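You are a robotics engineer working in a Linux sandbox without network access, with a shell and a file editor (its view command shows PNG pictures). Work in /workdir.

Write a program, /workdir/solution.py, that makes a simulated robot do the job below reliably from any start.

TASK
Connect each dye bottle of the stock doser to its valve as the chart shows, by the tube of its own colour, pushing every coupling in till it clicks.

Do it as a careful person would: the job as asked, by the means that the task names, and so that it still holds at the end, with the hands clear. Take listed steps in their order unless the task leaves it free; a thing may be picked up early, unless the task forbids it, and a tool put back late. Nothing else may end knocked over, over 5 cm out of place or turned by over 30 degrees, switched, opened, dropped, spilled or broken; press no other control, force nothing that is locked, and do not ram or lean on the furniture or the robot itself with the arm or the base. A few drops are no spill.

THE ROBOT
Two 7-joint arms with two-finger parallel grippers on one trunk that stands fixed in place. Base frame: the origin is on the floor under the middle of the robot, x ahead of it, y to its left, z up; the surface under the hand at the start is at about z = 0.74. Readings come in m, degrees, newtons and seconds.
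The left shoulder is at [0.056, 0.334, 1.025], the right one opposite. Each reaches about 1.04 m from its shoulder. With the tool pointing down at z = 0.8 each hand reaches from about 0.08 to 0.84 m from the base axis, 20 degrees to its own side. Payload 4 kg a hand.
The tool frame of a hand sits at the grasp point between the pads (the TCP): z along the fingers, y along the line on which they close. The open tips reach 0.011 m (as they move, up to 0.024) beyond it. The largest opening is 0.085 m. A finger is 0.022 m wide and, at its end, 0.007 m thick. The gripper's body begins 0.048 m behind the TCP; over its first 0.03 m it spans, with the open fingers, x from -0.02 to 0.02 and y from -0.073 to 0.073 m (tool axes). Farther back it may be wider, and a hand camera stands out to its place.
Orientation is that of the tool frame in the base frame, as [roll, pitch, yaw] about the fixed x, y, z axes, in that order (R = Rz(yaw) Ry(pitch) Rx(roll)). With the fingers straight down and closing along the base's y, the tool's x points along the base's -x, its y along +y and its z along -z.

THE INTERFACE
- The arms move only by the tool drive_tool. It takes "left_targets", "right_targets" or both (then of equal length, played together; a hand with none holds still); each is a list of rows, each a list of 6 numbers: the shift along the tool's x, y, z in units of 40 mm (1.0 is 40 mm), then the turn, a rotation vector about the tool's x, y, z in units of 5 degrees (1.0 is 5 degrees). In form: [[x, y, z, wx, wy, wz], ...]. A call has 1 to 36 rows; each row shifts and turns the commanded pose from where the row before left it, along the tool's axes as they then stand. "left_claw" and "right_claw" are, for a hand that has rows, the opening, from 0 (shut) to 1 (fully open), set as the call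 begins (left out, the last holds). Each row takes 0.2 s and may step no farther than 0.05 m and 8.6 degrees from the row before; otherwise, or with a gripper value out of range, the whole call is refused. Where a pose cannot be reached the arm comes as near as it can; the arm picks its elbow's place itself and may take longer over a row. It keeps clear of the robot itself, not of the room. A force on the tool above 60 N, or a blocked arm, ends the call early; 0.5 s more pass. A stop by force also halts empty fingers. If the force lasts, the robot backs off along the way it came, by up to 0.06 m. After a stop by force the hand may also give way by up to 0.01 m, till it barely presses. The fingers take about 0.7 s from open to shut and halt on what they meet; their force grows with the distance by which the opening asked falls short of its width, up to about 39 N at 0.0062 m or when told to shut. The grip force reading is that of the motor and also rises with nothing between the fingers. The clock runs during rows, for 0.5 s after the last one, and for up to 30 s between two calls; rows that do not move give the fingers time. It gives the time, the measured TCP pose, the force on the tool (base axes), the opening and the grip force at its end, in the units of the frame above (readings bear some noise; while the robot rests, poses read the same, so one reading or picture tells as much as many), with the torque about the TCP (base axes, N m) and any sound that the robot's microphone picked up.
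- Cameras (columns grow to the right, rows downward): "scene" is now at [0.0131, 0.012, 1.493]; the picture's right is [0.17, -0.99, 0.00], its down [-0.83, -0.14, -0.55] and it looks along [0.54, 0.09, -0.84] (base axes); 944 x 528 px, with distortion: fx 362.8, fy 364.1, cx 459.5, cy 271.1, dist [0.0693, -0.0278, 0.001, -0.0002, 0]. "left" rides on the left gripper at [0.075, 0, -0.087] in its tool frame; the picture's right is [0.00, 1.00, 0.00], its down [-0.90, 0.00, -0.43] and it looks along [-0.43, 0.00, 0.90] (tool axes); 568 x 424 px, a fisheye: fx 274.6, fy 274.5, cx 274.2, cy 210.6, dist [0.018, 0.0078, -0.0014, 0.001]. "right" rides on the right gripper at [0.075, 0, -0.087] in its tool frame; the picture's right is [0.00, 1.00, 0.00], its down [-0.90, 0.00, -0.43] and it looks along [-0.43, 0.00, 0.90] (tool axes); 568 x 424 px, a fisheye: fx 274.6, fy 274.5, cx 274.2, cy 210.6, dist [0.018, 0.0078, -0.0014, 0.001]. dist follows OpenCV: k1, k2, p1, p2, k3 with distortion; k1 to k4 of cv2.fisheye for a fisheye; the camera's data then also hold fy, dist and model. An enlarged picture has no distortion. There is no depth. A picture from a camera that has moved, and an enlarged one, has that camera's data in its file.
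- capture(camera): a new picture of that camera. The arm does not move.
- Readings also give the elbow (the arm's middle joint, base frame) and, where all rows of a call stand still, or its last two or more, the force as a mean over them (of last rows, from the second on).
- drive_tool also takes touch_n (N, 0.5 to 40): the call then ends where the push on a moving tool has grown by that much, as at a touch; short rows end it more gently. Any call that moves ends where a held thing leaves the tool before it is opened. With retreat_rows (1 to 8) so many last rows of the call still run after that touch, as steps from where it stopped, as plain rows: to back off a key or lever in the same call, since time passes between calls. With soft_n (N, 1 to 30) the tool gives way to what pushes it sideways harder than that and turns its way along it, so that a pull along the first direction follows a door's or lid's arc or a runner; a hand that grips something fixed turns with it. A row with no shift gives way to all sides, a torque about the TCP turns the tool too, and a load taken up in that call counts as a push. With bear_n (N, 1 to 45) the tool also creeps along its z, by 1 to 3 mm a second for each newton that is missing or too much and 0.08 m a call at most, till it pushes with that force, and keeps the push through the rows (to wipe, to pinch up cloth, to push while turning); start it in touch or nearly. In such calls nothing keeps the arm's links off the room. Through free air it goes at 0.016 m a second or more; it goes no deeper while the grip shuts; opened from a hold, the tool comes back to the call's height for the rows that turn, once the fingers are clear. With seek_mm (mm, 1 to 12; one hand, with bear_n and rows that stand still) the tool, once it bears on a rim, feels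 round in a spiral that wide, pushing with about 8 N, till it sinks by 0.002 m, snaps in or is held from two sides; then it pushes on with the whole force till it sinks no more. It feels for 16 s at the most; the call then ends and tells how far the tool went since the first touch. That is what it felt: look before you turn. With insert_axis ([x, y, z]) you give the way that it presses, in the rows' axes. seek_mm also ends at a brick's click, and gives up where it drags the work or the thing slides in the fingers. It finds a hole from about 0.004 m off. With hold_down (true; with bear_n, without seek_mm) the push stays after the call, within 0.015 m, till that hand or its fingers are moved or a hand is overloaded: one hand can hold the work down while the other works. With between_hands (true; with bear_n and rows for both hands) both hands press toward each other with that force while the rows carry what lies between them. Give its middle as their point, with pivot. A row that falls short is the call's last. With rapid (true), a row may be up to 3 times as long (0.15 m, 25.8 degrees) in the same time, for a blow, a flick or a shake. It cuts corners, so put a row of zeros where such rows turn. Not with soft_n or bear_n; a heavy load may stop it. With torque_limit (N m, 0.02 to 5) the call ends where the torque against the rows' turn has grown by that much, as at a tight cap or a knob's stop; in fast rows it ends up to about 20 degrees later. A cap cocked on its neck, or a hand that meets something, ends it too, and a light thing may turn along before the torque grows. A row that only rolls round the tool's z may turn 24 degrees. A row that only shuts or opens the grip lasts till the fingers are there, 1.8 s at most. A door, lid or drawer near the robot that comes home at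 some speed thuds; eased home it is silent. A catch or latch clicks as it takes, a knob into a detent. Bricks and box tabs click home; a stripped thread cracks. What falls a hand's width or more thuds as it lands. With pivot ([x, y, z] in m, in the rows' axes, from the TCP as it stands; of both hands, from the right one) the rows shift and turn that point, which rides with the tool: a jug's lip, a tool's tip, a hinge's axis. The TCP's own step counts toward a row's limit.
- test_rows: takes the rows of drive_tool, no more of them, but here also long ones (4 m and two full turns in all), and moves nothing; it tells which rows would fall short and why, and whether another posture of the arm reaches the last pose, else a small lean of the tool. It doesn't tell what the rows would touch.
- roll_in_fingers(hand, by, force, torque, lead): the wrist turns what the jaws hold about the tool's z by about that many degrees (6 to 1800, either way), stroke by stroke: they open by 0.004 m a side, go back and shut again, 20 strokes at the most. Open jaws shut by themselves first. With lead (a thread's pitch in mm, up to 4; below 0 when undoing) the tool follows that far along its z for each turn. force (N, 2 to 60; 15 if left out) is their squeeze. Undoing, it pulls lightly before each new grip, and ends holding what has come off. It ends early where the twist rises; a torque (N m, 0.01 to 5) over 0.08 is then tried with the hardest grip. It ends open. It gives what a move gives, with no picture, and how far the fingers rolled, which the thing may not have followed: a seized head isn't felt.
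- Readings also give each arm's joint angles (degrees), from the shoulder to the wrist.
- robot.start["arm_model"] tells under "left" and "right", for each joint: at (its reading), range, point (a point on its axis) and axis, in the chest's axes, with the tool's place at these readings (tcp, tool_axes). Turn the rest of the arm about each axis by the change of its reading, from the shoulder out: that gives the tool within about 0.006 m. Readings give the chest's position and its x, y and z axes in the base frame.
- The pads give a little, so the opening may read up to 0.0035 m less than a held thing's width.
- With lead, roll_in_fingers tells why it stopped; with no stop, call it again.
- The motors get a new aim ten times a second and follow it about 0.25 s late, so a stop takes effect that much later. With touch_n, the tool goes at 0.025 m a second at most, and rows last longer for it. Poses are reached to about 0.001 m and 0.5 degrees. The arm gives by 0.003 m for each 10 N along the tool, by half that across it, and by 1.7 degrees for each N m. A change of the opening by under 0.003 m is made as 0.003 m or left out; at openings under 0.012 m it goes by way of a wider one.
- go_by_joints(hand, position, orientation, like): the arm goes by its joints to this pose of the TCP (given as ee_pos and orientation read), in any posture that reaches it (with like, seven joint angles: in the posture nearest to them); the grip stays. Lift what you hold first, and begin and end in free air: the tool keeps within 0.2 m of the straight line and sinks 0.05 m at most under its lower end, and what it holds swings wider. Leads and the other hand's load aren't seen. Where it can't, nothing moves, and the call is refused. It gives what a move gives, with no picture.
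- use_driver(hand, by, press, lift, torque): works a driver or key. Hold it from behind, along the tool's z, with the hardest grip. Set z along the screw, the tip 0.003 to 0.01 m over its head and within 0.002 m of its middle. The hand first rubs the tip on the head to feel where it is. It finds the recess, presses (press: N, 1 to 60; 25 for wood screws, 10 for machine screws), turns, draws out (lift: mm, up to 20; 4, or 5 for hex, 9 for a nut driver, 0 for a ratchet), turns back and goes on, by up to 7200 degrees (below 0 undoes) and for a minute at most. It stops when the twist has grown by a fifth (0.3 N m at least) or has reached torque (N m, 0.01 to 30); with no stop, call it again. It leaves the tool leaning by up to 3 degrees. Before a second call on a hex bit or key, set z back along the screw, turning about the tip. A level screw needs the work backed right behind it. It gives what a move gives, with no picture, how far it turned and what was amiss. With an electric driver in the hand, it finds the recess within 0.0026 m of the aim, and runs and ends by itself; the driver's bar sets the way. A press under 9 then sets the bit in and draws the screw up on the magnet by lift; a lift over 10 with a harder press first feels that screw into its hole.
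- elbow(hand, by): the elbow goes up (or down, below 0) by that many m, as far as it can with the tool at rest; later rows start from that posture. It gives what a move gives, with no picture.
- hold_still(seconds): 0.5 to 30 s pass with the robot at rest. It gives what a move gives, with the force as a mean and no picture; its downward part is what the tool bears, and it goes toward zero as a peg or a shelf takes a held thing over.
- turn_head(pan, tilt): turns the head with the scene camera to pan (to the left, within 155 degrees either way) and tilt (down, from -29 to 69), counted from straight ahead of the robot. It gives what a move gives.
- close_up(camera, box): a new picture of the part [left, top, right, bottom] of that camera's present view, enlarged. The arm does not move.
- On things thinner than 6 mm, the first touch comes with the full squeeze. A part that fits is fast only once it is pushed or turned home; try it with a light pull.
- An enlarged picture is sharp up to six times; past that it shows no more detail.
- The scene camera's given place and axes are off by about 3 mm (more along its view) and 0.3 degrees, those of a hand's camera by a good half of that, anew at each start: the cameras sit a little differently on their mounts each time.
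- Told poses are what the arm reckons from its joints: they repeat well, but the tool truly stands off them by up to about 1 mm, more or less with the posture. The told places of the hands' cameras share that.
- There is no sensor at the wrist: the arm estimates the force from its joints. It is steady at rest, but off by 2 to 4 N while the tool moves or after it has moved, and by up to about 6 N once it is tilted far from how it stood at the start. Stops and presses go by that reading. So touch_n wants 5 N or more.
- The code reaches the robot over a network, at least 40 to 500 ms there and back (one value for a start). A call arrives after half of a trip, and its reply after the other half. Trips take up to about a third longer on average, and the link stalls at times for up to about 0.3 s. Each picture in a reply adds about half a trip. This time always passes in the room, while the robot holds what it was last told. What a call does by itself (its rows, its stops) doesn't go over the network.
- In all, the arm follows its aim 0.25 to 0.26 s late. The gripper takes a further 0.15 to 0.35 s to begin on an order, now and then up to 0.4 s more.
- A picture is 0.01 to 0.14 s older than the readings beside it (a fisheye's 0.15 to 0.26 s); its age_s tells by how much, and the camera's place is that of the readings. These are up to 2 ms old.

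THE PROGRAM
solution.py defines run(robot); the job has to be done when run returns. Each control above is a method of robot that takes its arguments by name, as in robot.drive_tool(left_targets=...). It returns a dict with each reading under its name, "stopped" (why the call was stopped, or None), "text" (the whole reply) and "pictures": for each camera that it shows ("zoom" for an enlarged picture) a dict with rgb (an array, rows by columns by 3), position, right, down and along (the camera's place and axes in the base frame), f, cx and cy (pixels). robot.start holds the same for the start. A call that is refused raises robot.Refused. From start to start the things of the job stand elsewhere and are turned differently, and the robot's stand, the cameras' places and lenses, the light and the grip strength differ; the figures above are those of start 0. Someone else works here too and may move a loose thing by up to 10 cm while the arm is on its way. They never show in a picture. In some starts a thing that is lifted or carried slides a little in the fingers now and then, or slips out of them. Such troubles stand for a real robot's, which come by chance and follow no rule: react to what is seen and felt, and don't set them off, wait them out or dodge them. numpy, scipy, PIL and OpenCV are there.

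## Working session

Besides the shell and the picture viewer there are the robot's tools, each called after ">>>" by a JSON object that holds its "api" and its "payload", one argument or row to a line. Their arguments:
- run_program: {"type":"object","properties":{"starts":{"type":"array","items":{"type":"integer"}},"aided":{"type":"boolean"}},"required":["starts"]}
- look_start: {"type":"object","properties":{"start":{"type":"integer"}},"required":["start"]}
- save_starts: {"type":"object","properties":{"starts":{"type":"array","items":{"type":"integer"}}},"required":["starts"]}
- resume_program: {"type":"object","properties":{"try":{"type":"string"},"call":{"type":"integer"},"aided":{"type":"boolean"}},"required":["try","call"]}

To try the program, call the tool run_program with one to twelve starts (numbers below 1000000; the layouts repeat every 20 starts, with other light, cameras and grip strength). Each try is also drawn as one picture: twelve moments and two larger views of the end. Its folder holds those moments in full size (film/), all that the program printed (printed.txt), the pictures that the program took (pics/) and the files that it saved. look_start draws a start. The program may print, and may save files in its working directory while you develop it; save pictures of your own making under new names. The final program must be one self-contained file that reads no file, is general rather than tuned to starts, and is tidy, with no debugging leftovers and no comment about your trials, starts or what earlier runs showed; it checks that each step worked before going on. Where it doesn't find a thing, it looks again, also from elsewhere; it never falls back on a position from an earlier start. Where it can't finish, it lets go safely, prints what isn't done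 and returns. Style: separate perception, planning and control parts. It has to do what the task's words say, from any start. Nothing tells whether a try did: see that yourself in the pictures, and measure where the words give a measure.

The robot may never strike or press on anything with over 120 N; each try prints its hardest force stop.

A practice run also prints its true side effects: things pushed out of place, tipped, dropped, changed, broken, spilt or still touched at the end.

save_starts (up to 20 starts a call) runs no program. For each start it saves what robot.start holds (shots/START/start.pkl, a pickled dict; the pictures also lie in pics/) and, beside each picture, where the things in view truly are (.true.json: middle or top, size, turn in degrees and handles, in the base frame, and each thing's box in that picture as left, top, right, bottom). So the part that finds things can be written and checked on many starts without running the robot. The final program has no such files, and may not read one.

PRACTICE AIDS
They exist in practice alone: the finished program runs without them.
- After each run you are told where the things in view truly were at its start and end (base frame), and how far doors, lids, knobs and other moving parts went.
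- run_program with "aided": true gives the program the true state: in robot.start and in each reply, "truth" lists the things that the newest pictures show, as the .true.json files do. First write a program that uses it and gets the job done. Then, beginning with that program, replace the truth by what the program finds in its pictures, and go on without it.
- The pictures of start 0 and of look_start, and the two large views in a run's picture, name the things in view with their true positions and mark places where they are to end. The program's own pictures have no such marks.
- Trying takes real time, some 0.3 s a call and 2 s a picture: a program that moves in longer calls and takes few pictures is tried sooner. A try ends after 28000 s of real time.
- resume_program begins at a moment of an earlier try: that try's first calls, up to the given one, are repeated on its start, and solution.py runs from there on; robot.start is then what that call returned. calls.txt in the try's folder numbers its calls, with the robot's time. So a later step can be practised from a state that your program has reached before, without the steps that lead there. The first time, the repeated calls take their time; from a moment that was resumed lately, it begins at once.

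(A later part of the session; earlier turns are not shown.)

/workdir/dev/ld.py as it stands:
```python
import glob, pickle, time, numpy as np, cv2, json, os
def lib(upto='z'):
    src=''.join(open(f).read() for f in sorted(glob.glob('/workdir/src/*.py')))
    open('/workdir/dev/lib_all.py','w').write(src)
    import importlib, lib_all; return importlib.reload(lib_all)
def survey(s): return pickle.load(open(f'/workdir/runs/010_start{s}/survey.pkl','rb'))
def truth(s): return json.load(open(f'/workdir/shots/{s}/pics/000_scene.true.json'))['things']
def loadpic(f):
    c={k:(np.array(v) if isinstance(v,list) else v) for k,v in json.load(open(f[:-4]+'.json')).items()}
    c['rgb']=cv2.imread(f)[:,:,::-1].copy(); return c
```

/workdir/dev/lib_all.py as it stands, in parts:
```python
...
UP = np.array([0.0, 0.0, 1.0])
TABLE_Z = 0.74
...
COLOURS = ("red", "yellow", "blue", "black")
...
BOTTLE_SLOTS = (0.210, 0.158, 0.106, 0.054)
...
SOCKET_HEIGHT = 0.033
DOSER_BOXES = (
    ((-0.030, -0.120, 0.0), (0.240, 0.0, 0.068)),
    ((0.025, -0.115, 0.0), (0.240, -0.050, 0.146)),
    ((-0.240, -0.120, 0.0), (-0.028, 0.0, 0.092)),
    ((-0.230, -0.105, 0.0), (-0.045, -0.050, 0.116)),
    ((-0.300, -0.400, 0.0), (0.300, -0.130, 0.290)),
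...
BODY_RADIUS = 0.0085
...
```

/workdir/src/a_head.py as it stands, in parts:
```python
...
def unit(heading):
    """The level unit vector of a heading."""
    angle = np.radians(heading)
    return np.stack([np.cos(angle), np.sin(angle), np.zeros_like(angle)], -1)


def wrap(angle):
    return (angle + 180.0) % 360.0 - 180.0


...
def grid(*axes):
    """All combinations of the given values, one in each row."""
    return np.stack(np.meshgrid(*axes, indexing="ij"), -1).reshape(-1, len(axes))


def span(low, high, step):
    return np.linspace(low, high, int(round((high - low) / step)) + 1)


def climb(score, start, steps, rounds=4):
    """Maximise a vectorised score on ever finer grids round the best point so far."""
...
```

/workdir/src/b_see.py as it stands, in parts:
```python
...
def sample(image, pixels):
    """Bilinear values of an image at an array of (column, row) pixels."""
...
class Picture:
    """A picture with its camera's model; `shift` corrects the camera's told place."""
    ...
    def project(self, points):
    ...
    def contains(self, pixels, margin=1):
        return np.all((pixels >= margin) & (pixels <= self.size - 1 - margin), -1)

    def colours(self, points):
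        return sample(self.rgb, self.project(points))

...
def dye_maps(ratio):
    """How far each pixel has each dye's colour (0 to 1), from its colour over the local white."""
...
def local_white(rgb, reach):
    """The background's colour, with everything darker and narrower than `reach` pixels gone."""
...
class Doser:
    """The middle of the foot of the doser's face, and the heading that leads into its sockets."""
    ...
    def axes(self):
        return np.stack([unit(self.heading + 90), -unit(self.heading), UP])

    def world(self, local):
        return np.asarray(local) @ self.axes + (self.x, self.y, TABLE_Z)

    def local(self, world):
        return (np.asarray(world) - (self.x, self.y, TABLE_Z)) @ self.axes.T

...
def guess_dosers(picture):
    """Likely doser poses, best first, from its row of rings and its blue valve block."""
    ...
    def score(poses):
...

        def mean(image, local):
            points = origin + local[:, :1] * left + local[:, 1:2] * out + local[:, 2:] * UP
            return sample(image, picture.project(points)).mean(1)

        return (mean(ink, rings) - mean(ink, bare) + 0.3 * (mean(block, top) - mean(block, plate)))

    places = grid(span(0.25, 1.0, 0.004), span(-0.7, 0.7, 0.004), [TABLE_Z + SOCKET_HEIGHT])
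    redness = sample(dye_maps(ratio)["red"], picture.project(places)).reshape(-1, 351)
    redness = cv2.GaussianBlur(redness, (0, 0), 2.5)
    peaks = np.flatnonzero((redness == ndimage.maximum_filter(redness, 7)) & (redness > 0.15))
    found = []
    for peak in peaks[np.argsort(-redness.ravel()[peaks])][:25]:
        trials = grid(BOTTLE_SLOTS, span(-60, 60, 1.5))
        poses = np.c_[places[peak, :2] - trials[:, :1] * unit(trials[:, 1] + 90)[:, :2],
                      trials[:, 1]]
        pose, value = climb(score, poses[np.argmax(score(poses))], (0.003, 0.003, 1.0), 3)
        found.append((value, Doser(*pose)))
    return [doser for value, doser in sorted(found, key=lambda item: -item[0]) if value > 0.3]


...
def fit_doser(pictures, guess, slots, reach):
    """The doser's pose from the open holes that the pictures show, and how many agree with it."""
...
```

View /workdir/view/t.png

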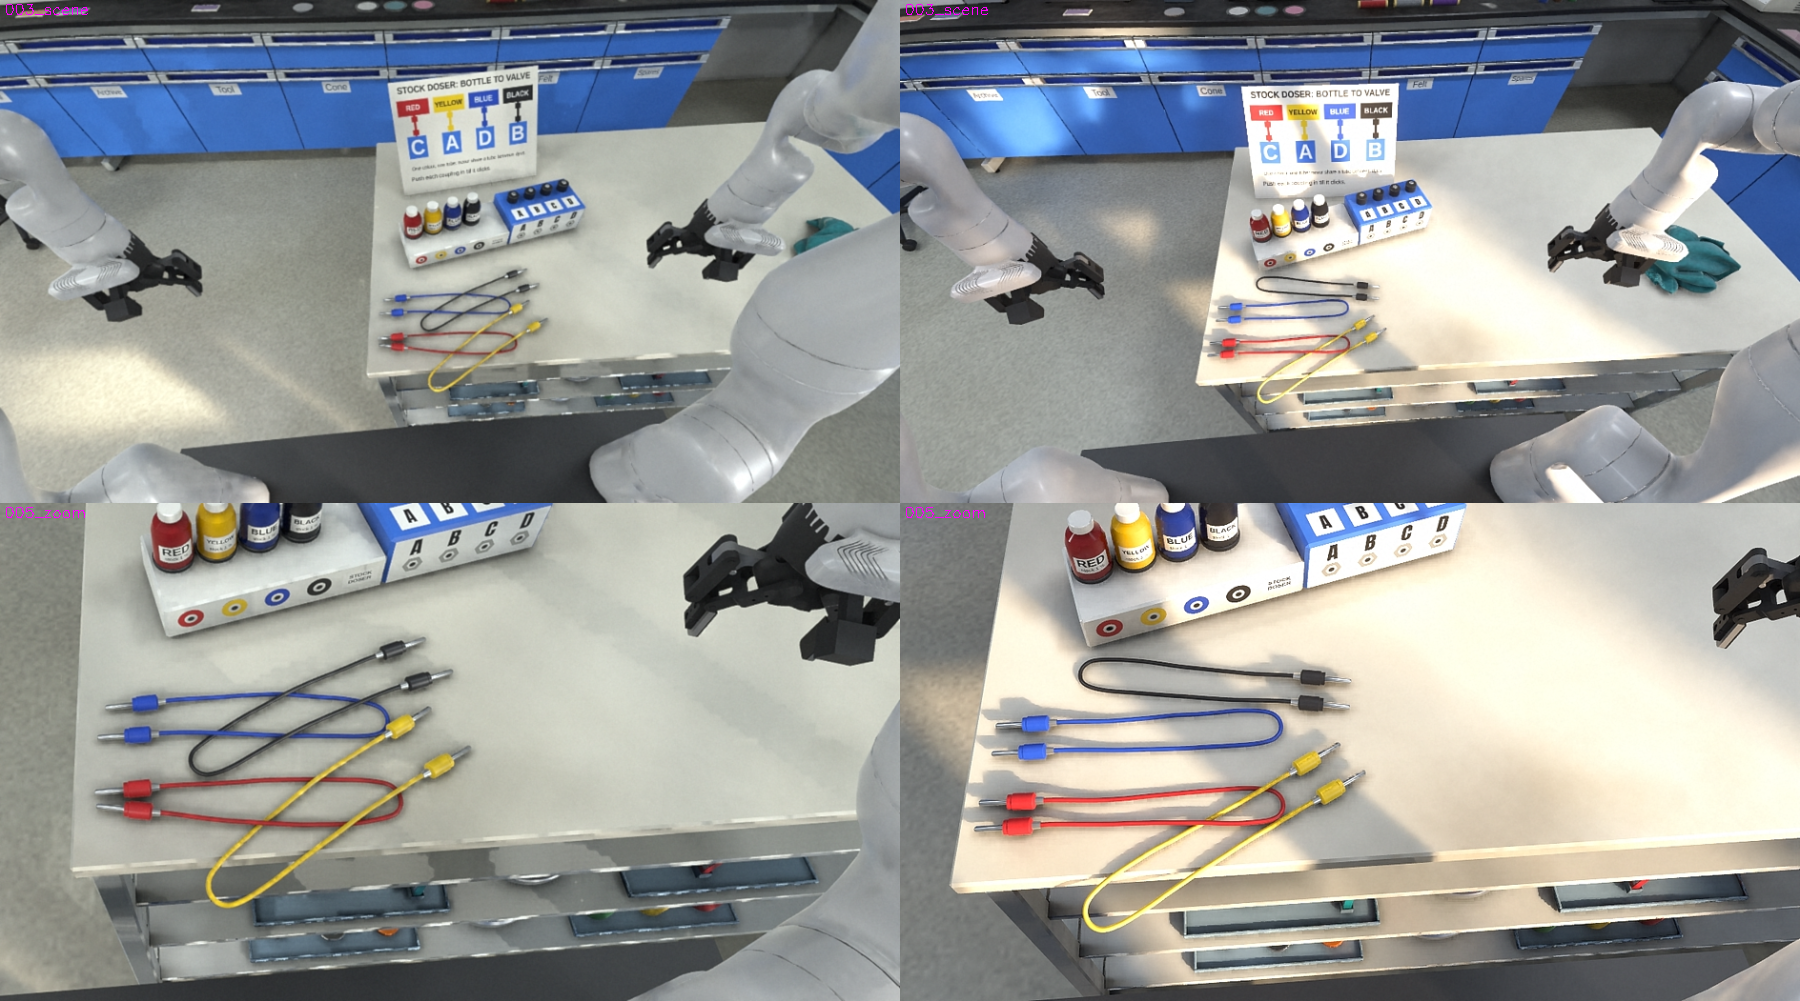

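```bash
cd /workdir; python3 - <<'E'
s=open('src/b_see.py').read()
a=s.index("        def mean(image, local):"); b=s.index("    found = []\n    for peak")
s=s[:a]+'''        def values(image, local):
            points = origin + local[:, :1] * left + local[:, 1:2] * out + local[:, 2:] * UP
            return sample(image, picture.project(points))

        each = values(ink, rings).reshape(len(poses), len(BOTTLE_SLOTS), -1).mean(2)
        return (0.5 * (each.mean(1) + each.min(1)) - values(ink, bare).mean(1)
                + 0.3 * (values(block, top).mean(1) - values(block, plate).mean(1)))

    across = span(-0.7, 0.7, 0.004)
    places = grid(span(0.25, 1.0, 0.004), across, [TABLE_Z + SOCKET_HEIGHT])
    redness = sample(ratio[..., 0] - ratio[..., 1], picture.project(places))
    redness = cv2.GaussianBlur(redness.reshape(-1, len(across)), (0, 0), 2.5)
    peaks = np.flatnonzero((redness == ndimage.maximum_filter(redness, 7)) & (redness > 0.04))
'''+s[b:]
s=s.replace("if value > 0.3]","if value > 0.25]")
open('src/b_see.py','w').write(s)
E
cat > src/c_see.py <<'E'
@dataclass(frozen=True)
class Coupling:
    """A loose coupling: the middle of its body and the heading of its pin."""
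    colour: str
    centre: np.ndarray
    heading: float
    score: float = 1.0

    def at(self, along, aside=0.0):
        return (self.centre + np.multiply.outer(along, unit(self.heading))
                + np.multiply.outer(aside, unit(self.heading + 90)))


class TableView:
    """A picture redrawn as seen from straight above, in the plane of the lying couplings' axes."""

    def __init__(self, picture, doser, middle, half, step, last_row=np.inf):
        self.step, self.origin = step, np.asarray(middle[:2]) - half
        xs, ys = (np.arange(0, 2 * extent, step) for extent in np.broadcast_to(half, 2))
        self.points = (grid(xs, ys, [TABLE_Z + BODY_RADIUS]) + (*self.origin, 0)).reshape(
            len(xs), len(ys), 3)
        pixels = picture.project(self.points)
        self.rgb = sample(picture.rgb, pixels)
        self.white = local_white(self.rgb, int(0.044 / step))
        self.ratio = self.rgb / self.white
        self.valid = (picture.contains(pixels) & (pixels[..., 1] < last_row)
                      & ~self._behind_doser(picture, doser))
        lit = self.white.max(-1) > 0.3 * np.median(self.white.max(-1)[self.valid])
        self.dyes = {colour: share * (self.valid & lit)
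                     for colour, share in dye_maps(self.ratio).items()}

    def _behind_doser(self, picture, doser):
        hidden = np.zeros(self.rgb.shape[:2], np.uint8)
        for low, high in DOSER_BOXES:
            corners = doser.world(grid(*zip(low, high)))
            corners[:, 2] = np.minimum(corners[:, 2], picture.position[2] - 0.02)
            rays = corners - picture.position
            shadow = picture.position + rays * (self.points[0, 0, 2] - picture.position[2]) / rays[:, 2:]
            outline = np.r_[self.cells(shadow), self.cells(corners)]
            cv2.fillConvexPoly(hidden, cv2.convexHull(np.int32(outline)), 1)
        return cv2.dilate(hidden, np.ones((int(0.012 / self.step),) * 2, np.uint8)) > 0

    def cells(self, points):
        return ((np.asarray(points)[..., :2] - self.origin) / self.step)[..., ::-1]

    def read(self, image, points):
        return sample(np.asarray(image, np.float32), self.cells(points))

    def strands(self, colours=COLOURS):
        """The mask of the tubes and bodies of these colours."""
        return sum(self.dyes[colour] for colour in colours) > 0.5

    def coupling_score(self, colour):
        """A function that tells how well poses (x, y, heading) fit a coupling of this colour."""
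        dye = self.dyes[colour]
        tint = np.clip(sum(self.dyes.values()), 0, 1)
        grey = cv2.GaussianBlur(self.ratio.mean(-1), (0, 0), 0.0005 / self.step)
        slopes = [cv2.Sobel(grey, cv2.CV_32F, *way) / (8000 * self.step)
                  for way in ((0, 1), (1, 0))]
        body = grid(span(-0.011, 0.014, 0.005), span(-0.0075, 0.0075, 0.00375))
        flanks = grid(span(-0.009, 0.009, 0.006), [-0.011, -0.0097, 0.0097, 0.011])
        ends = np.r_[grid([0.0195, 0.021], [-0.006, 0.0, 0.006]),
                     grid([-0.0165, -0.018], [-0.007, 0.007]), [(-0.0185, 0.0)] * 2]
        pin = grid(span(0.023, 0.043, 0.004), [0.0])
        pin_sides = grid(span(0.023, 0.041, 0.003), [-0.003, -0.001, 0.001, 0.003])
        tube = grid(span(-0.037, -0.025, 0.004), [-0.001, 0.001])

        def score(poses):
            ahead, left = unit(poses[:, 2])[:, None, :2], unit(poses[:, 2] + 90)[:, None, :2]

            def values(image, model):
                return self.read(image, poses[:, None, :2] + model[:, :1] * ahead
                                 + model[:, 1:] * left)

            sideways = sum(values(slope, pin_sides) * left[..., axis]
                           for axis, slope in enumerate(slopes))
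            streaks = np.abs(np.median(sideways.reshape(len(poses), -1, 4), 1)).mean(1)
            return (values(dye, body).mean(1) - 0.45 * values(dye, flanks).mean(1)
                    - 0.45 * values(dye, ends).mean(1) + 0.3 * values(dye, tube).mean(1)
                    - 0.2 * values(tint, pin).mean(1) + 0.25 * np.minimum(streaks / 0.08, 1))

        return score

    def couplings(self, colour, within=None):
        """The couplings of a colour that lie in view (and in the mask `within`), best first."""
        filled = cv2.GaussianBlur(self.dyes[colour], (0, 0), 0.004 / self.step)
        stride = max(1, round(0.002 / self.step))
        seeds = filled > 0.6 if within is None else (filled > 0.6) & within
        seeds = self.points[::stride, ::stride][seeds[::stride, ::stride]][:1500, :2]
        if not len(seeds):
            return []
        score = self.coupling_score(colour)
        turns = np.arange(-180.0, 180.0, 10.0)
        poses = np.c_[np.repeat(seeds, len(turns), 0), np.tile(turns, len(seeds))]
        values = score(poses)
        found = []
        while len(found) < 2 and values.max() > 0.6:
            first = poses[np.argmax(values)]
            pose, value = climb(score, first, (0.001, 0.001, 3.0), 3)
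            offset = poses[:, :2] - pose[:2]
            values[(np.abs(offset @ unit(pose[2])[:2]) < 0.024)
                   & (np.abs(offset @ unit(pose[2] + 90)[:2]) < 0.013)] = 0
            values[(poses == first).all(1)] = 0
            if value > 0.8:
                found.append(Coupling(colour, np.r_[pose[:2], TABLE_Z + BODY_RADIUS],
                                      wrap(pose[2]), value))
        return found

    def trace(self, colour, start, heading, length):
        """Points 5 mm apart along a tube, from `start` on, and the tube's heading at each."""
        dye = cv2.GaussianBlur(self.dyes[colour], (0, 0), 0.0012 / self.step)
        others = self.strands([other for other in COLOURS if other != colour])
        bends, strides = grid(span(-36, 36, 3), span(-24, 24, 12)).T, span(0.004, 0.02, 0.004)
        point, path, unseen = np.array(start, float), [], 0
        while len(path) * 0.005 < length and unseen < 5:
            ways = heading + bends[0][:, None] + bends[1][:, None] * (strides - 0.004) / 0.016
            probes = point + np.cumsum(0.004 * unit(ways), 1)
            fit = (self.read(dye, probes) + 0.3 * self.read(others, probes)).mean(1)
            best = np.argmax(fit - 0.003 * np.abs(bends[0]) - 0.002 * np.abs(bends[1]))
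            heading += bends[0][best]
            point = point + 0.005 * unit(heading)
            unseen = 0 if self.read(dye, point) > 0.3 else unseen + 1
            path.append((*point, heading))
        return np.array(path[:len(path) - unseen]).reshape(-1, 4)

    def table_mask(self, doser):
        """The table's top: the smooth, bright ground that joins on to the doser's face."""
        level = np.log(cv2.GaussianBlur(self.white.mean(-1), (0, 0), 0.002 / self.step))
        slope = np.hypot(*np.gradient(level)) / self.step
        front = doser.world(grid(span(-0.2, 0.2, 0.01), span(0.04, 0.12, 0.01), [0.0]))
        bright = level > np.percentile(self.read(level, front), 20) - 0.3
        labels, _ = ndimage.label(ndimage.binary_erosion((slope < 14) & bright & self.valid,
                                                         iterations=int(0.004 / self.step)))
        columns, rows = np.clip(self.cells(front).astype(int), 0, np.array(labels.shape[::-1]) - 1).T
        joined = np.isin(labels, labels[rows, columns]) & (labels > 0)
        outline = np.r_[np.argwhere(joined)[:, ::-1], np.int32(self.cells(front))]
        mask = np.zeros(labels.shape, np.uint8)
        cv2.fillConvexPoly(mask, cv2.convexHull(np.int32(outline)), 1)
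        return mask > 0


E
cat > dev/t_coup.py <<'E'
from ld import *; L=lib(); ims=[]
for s in range(10):
    o=survey(s); t=time.time()
    g=L.guess_dosers(L.Picture(o['scene'])); g2=L.guess_dosers(L.Picture(o['wide']))
    D=[x for x in truth(s) if x['name']=='stock doser'][0]; hd=D['yaw']+90; F=np.array(D['centre'][:2])-0.06*L.unit(hd)[:2]
    d,n=L.fit_doser([L.Picture(o['chart'])],g[0],L.SLOTS,0.012); d2,n2=L.fit_doser([L.Picture(o['chart'])],g2[0],L.SLOTS,0.012)
    p=L.Picture(o['table'],np.r_[F-[d.x,d.y],0]); d=L.Doser(*F,d.heading); t=time.time()
    V=L.TableView(p,d,d.world((0,0.2,0)),np.array([0.3,0.42]),0.001)
    tm=V.table_mask(d); im=V.rgb.copy(); out=[]
    for c,col in zip(L.COLOURS,[(255,0,255),(255,128,0),(0,255,255),(0,255,0)]):
        im[V.dyes[c]>0.5]=col
        T=[x['centre'] for x in truth(s) if x['name']==c+' coupling']
        for k in V.couplings(c,L.ndimage.binary_dilation(tm,iterations=25)):
            e=min((k.at(0.0115)[:2]-t_[:2] for t_ in T),key=np.linalg.norm)
            out.append(f'{c[:3]} {k.score:.2f} {np.linalg.norm(e)*1000:.0f}')
            cv2.line(im,tuple(V.cells(k.at(0.0)).astype(int)),tuple(V.cells(k.at(0.0445)).astype(int)),(0,0,0),1)
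            tr=V.trace(c,k.at(-0.0215),k.heading+180,0.6)
            cv2.polylines(im,[V.cells(tr).astype(np.int32)],False,(0,0,0),1); out[-1]+=f' L{len(tr)*5}'
    cv2.drawContours(im,cv2.findContours(tm.astype(np.uint8),0,1)[0],-1,(255,0,0),1)
    print(s,n,n2,out,round(time.time()-t,1)); ims.append(cv2.resize(im[::-1,::-1,::-1],None,fx=0.75,fy=0.75,interpolation=cv2.INTER_AREA))
ims+=[ims[0]*0]*2
cv2.imwrite('../view/t.png',np.vstack([np.hstack(ims[3*i:3*i+3]) for i in range(4)]))
E
cd dev; python3 t_coup.py
```

```text
0 8 8 ['red 1.51 3 L545', 'red 1.48 2 L545', 'yel 1.37 2 L165', 'yel 1.42 2 L545', 'blu 1.44 1 L550', 'blu 1.46 2 L550', 'bla 1.19 2 L565', 'bla 1.21 2 L565'] 1.4
1 8 8 ['red 1.50 2 L540', 'red 1.50 1 L540', 'yel 1.47 2 L540', 'yel 1.44 2 L540', 'blu 1.36 2 L85', 'blu 1.38 2 L240', 'bla 1.35 2 L560', 'bla 1.29 2 L555'] 1.3
2 7 7 ['red 1.46 4 L600', 'red 1.44 4 L550', 'yel 1.39 4 L545', 'yel 1.36 4 L545', 'blu 1.46 4 L535', 'blu 1.45 5 L535', 'bla 0.94 385 L600', 'bla 0.95 403 L600'] 1.6
3 8 8 ['red 1.49 3 L540', 'red 1.49 3 L540', 'yel 1.39 2 L600', 'yel 1.33 2 L535', 'blu 1.31 2 L545', 'blu 1.29 3 L560', 'bla 1.10 1 L555', 'bla 1.15 2 L545'] 1.3
4 8 8 ['red 1.44 2 L600', 'red 1.48 2 L545', 'yel 1.43 1 L540', 'yel 1.40 1 L540', 'blu 1.43 1 L555', 'blu 1.46 1 L550', 'bla 1.15 1 L65'] 1.2
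5 8 8 ['red 1.50 2 L540', 'red 1.50 2 L540', 'yel 1.47 2 L535', 'yel 1.42 2 L535', 'blu 1.51 3 L540', 'blu 1.49 2 L540', 'bla 1.32 1 L545', 'bla 1.31 2 L540'] 1.3
6 8 8 ['red 1.48 1 L540', 'red 1.51 2 L540', 'yel 1.47 0 L545', 'yel 1.47 1 L545', 'blu 1.48 1 L540', 'blu 1.45 1 L540', 'bla 1.18 1 L200', 'bla 1.15 1 L565'] 1.3
7 8 8 ['red 1.48 1 L540', 'red 1.48 1 L540', 'yel 1.46 2 L545', 'yel 1.40 2 L540', 'blu 1.49 0 L540', 'blu 1.48 1 L540', 'bla 1.07 1 L545', 'bla 1.08 3 L545'] 1.3
8 8 8 ['red 1.42 1 L540', 'red 1.39 3 L540', 'yel 1.48 1 L540', 'yel 1.48 2 L540', 'blu 1.25 3 L540', 'blu 1.20 2 L545', 'bla 1.24 2 L535', 'bla 1.27 2 L535'] 1.1
9 8 8 ['red 1.47 1 L545', 'red 1.46 2 L540', 'yel 1.40 2 L545', 'yel 1.38 2 L265', 'blu 1.46 3 L545', 'blu 1.45 1 L540', 'bla 1.15 1 L185', 'bla 1.11 0 L170'] 1.2[ WARN:0@21.232] global loadsave.cpp:1063 imwrite_ Unsupported depth image for selected encoder is fallbacked to CV_8U.
```

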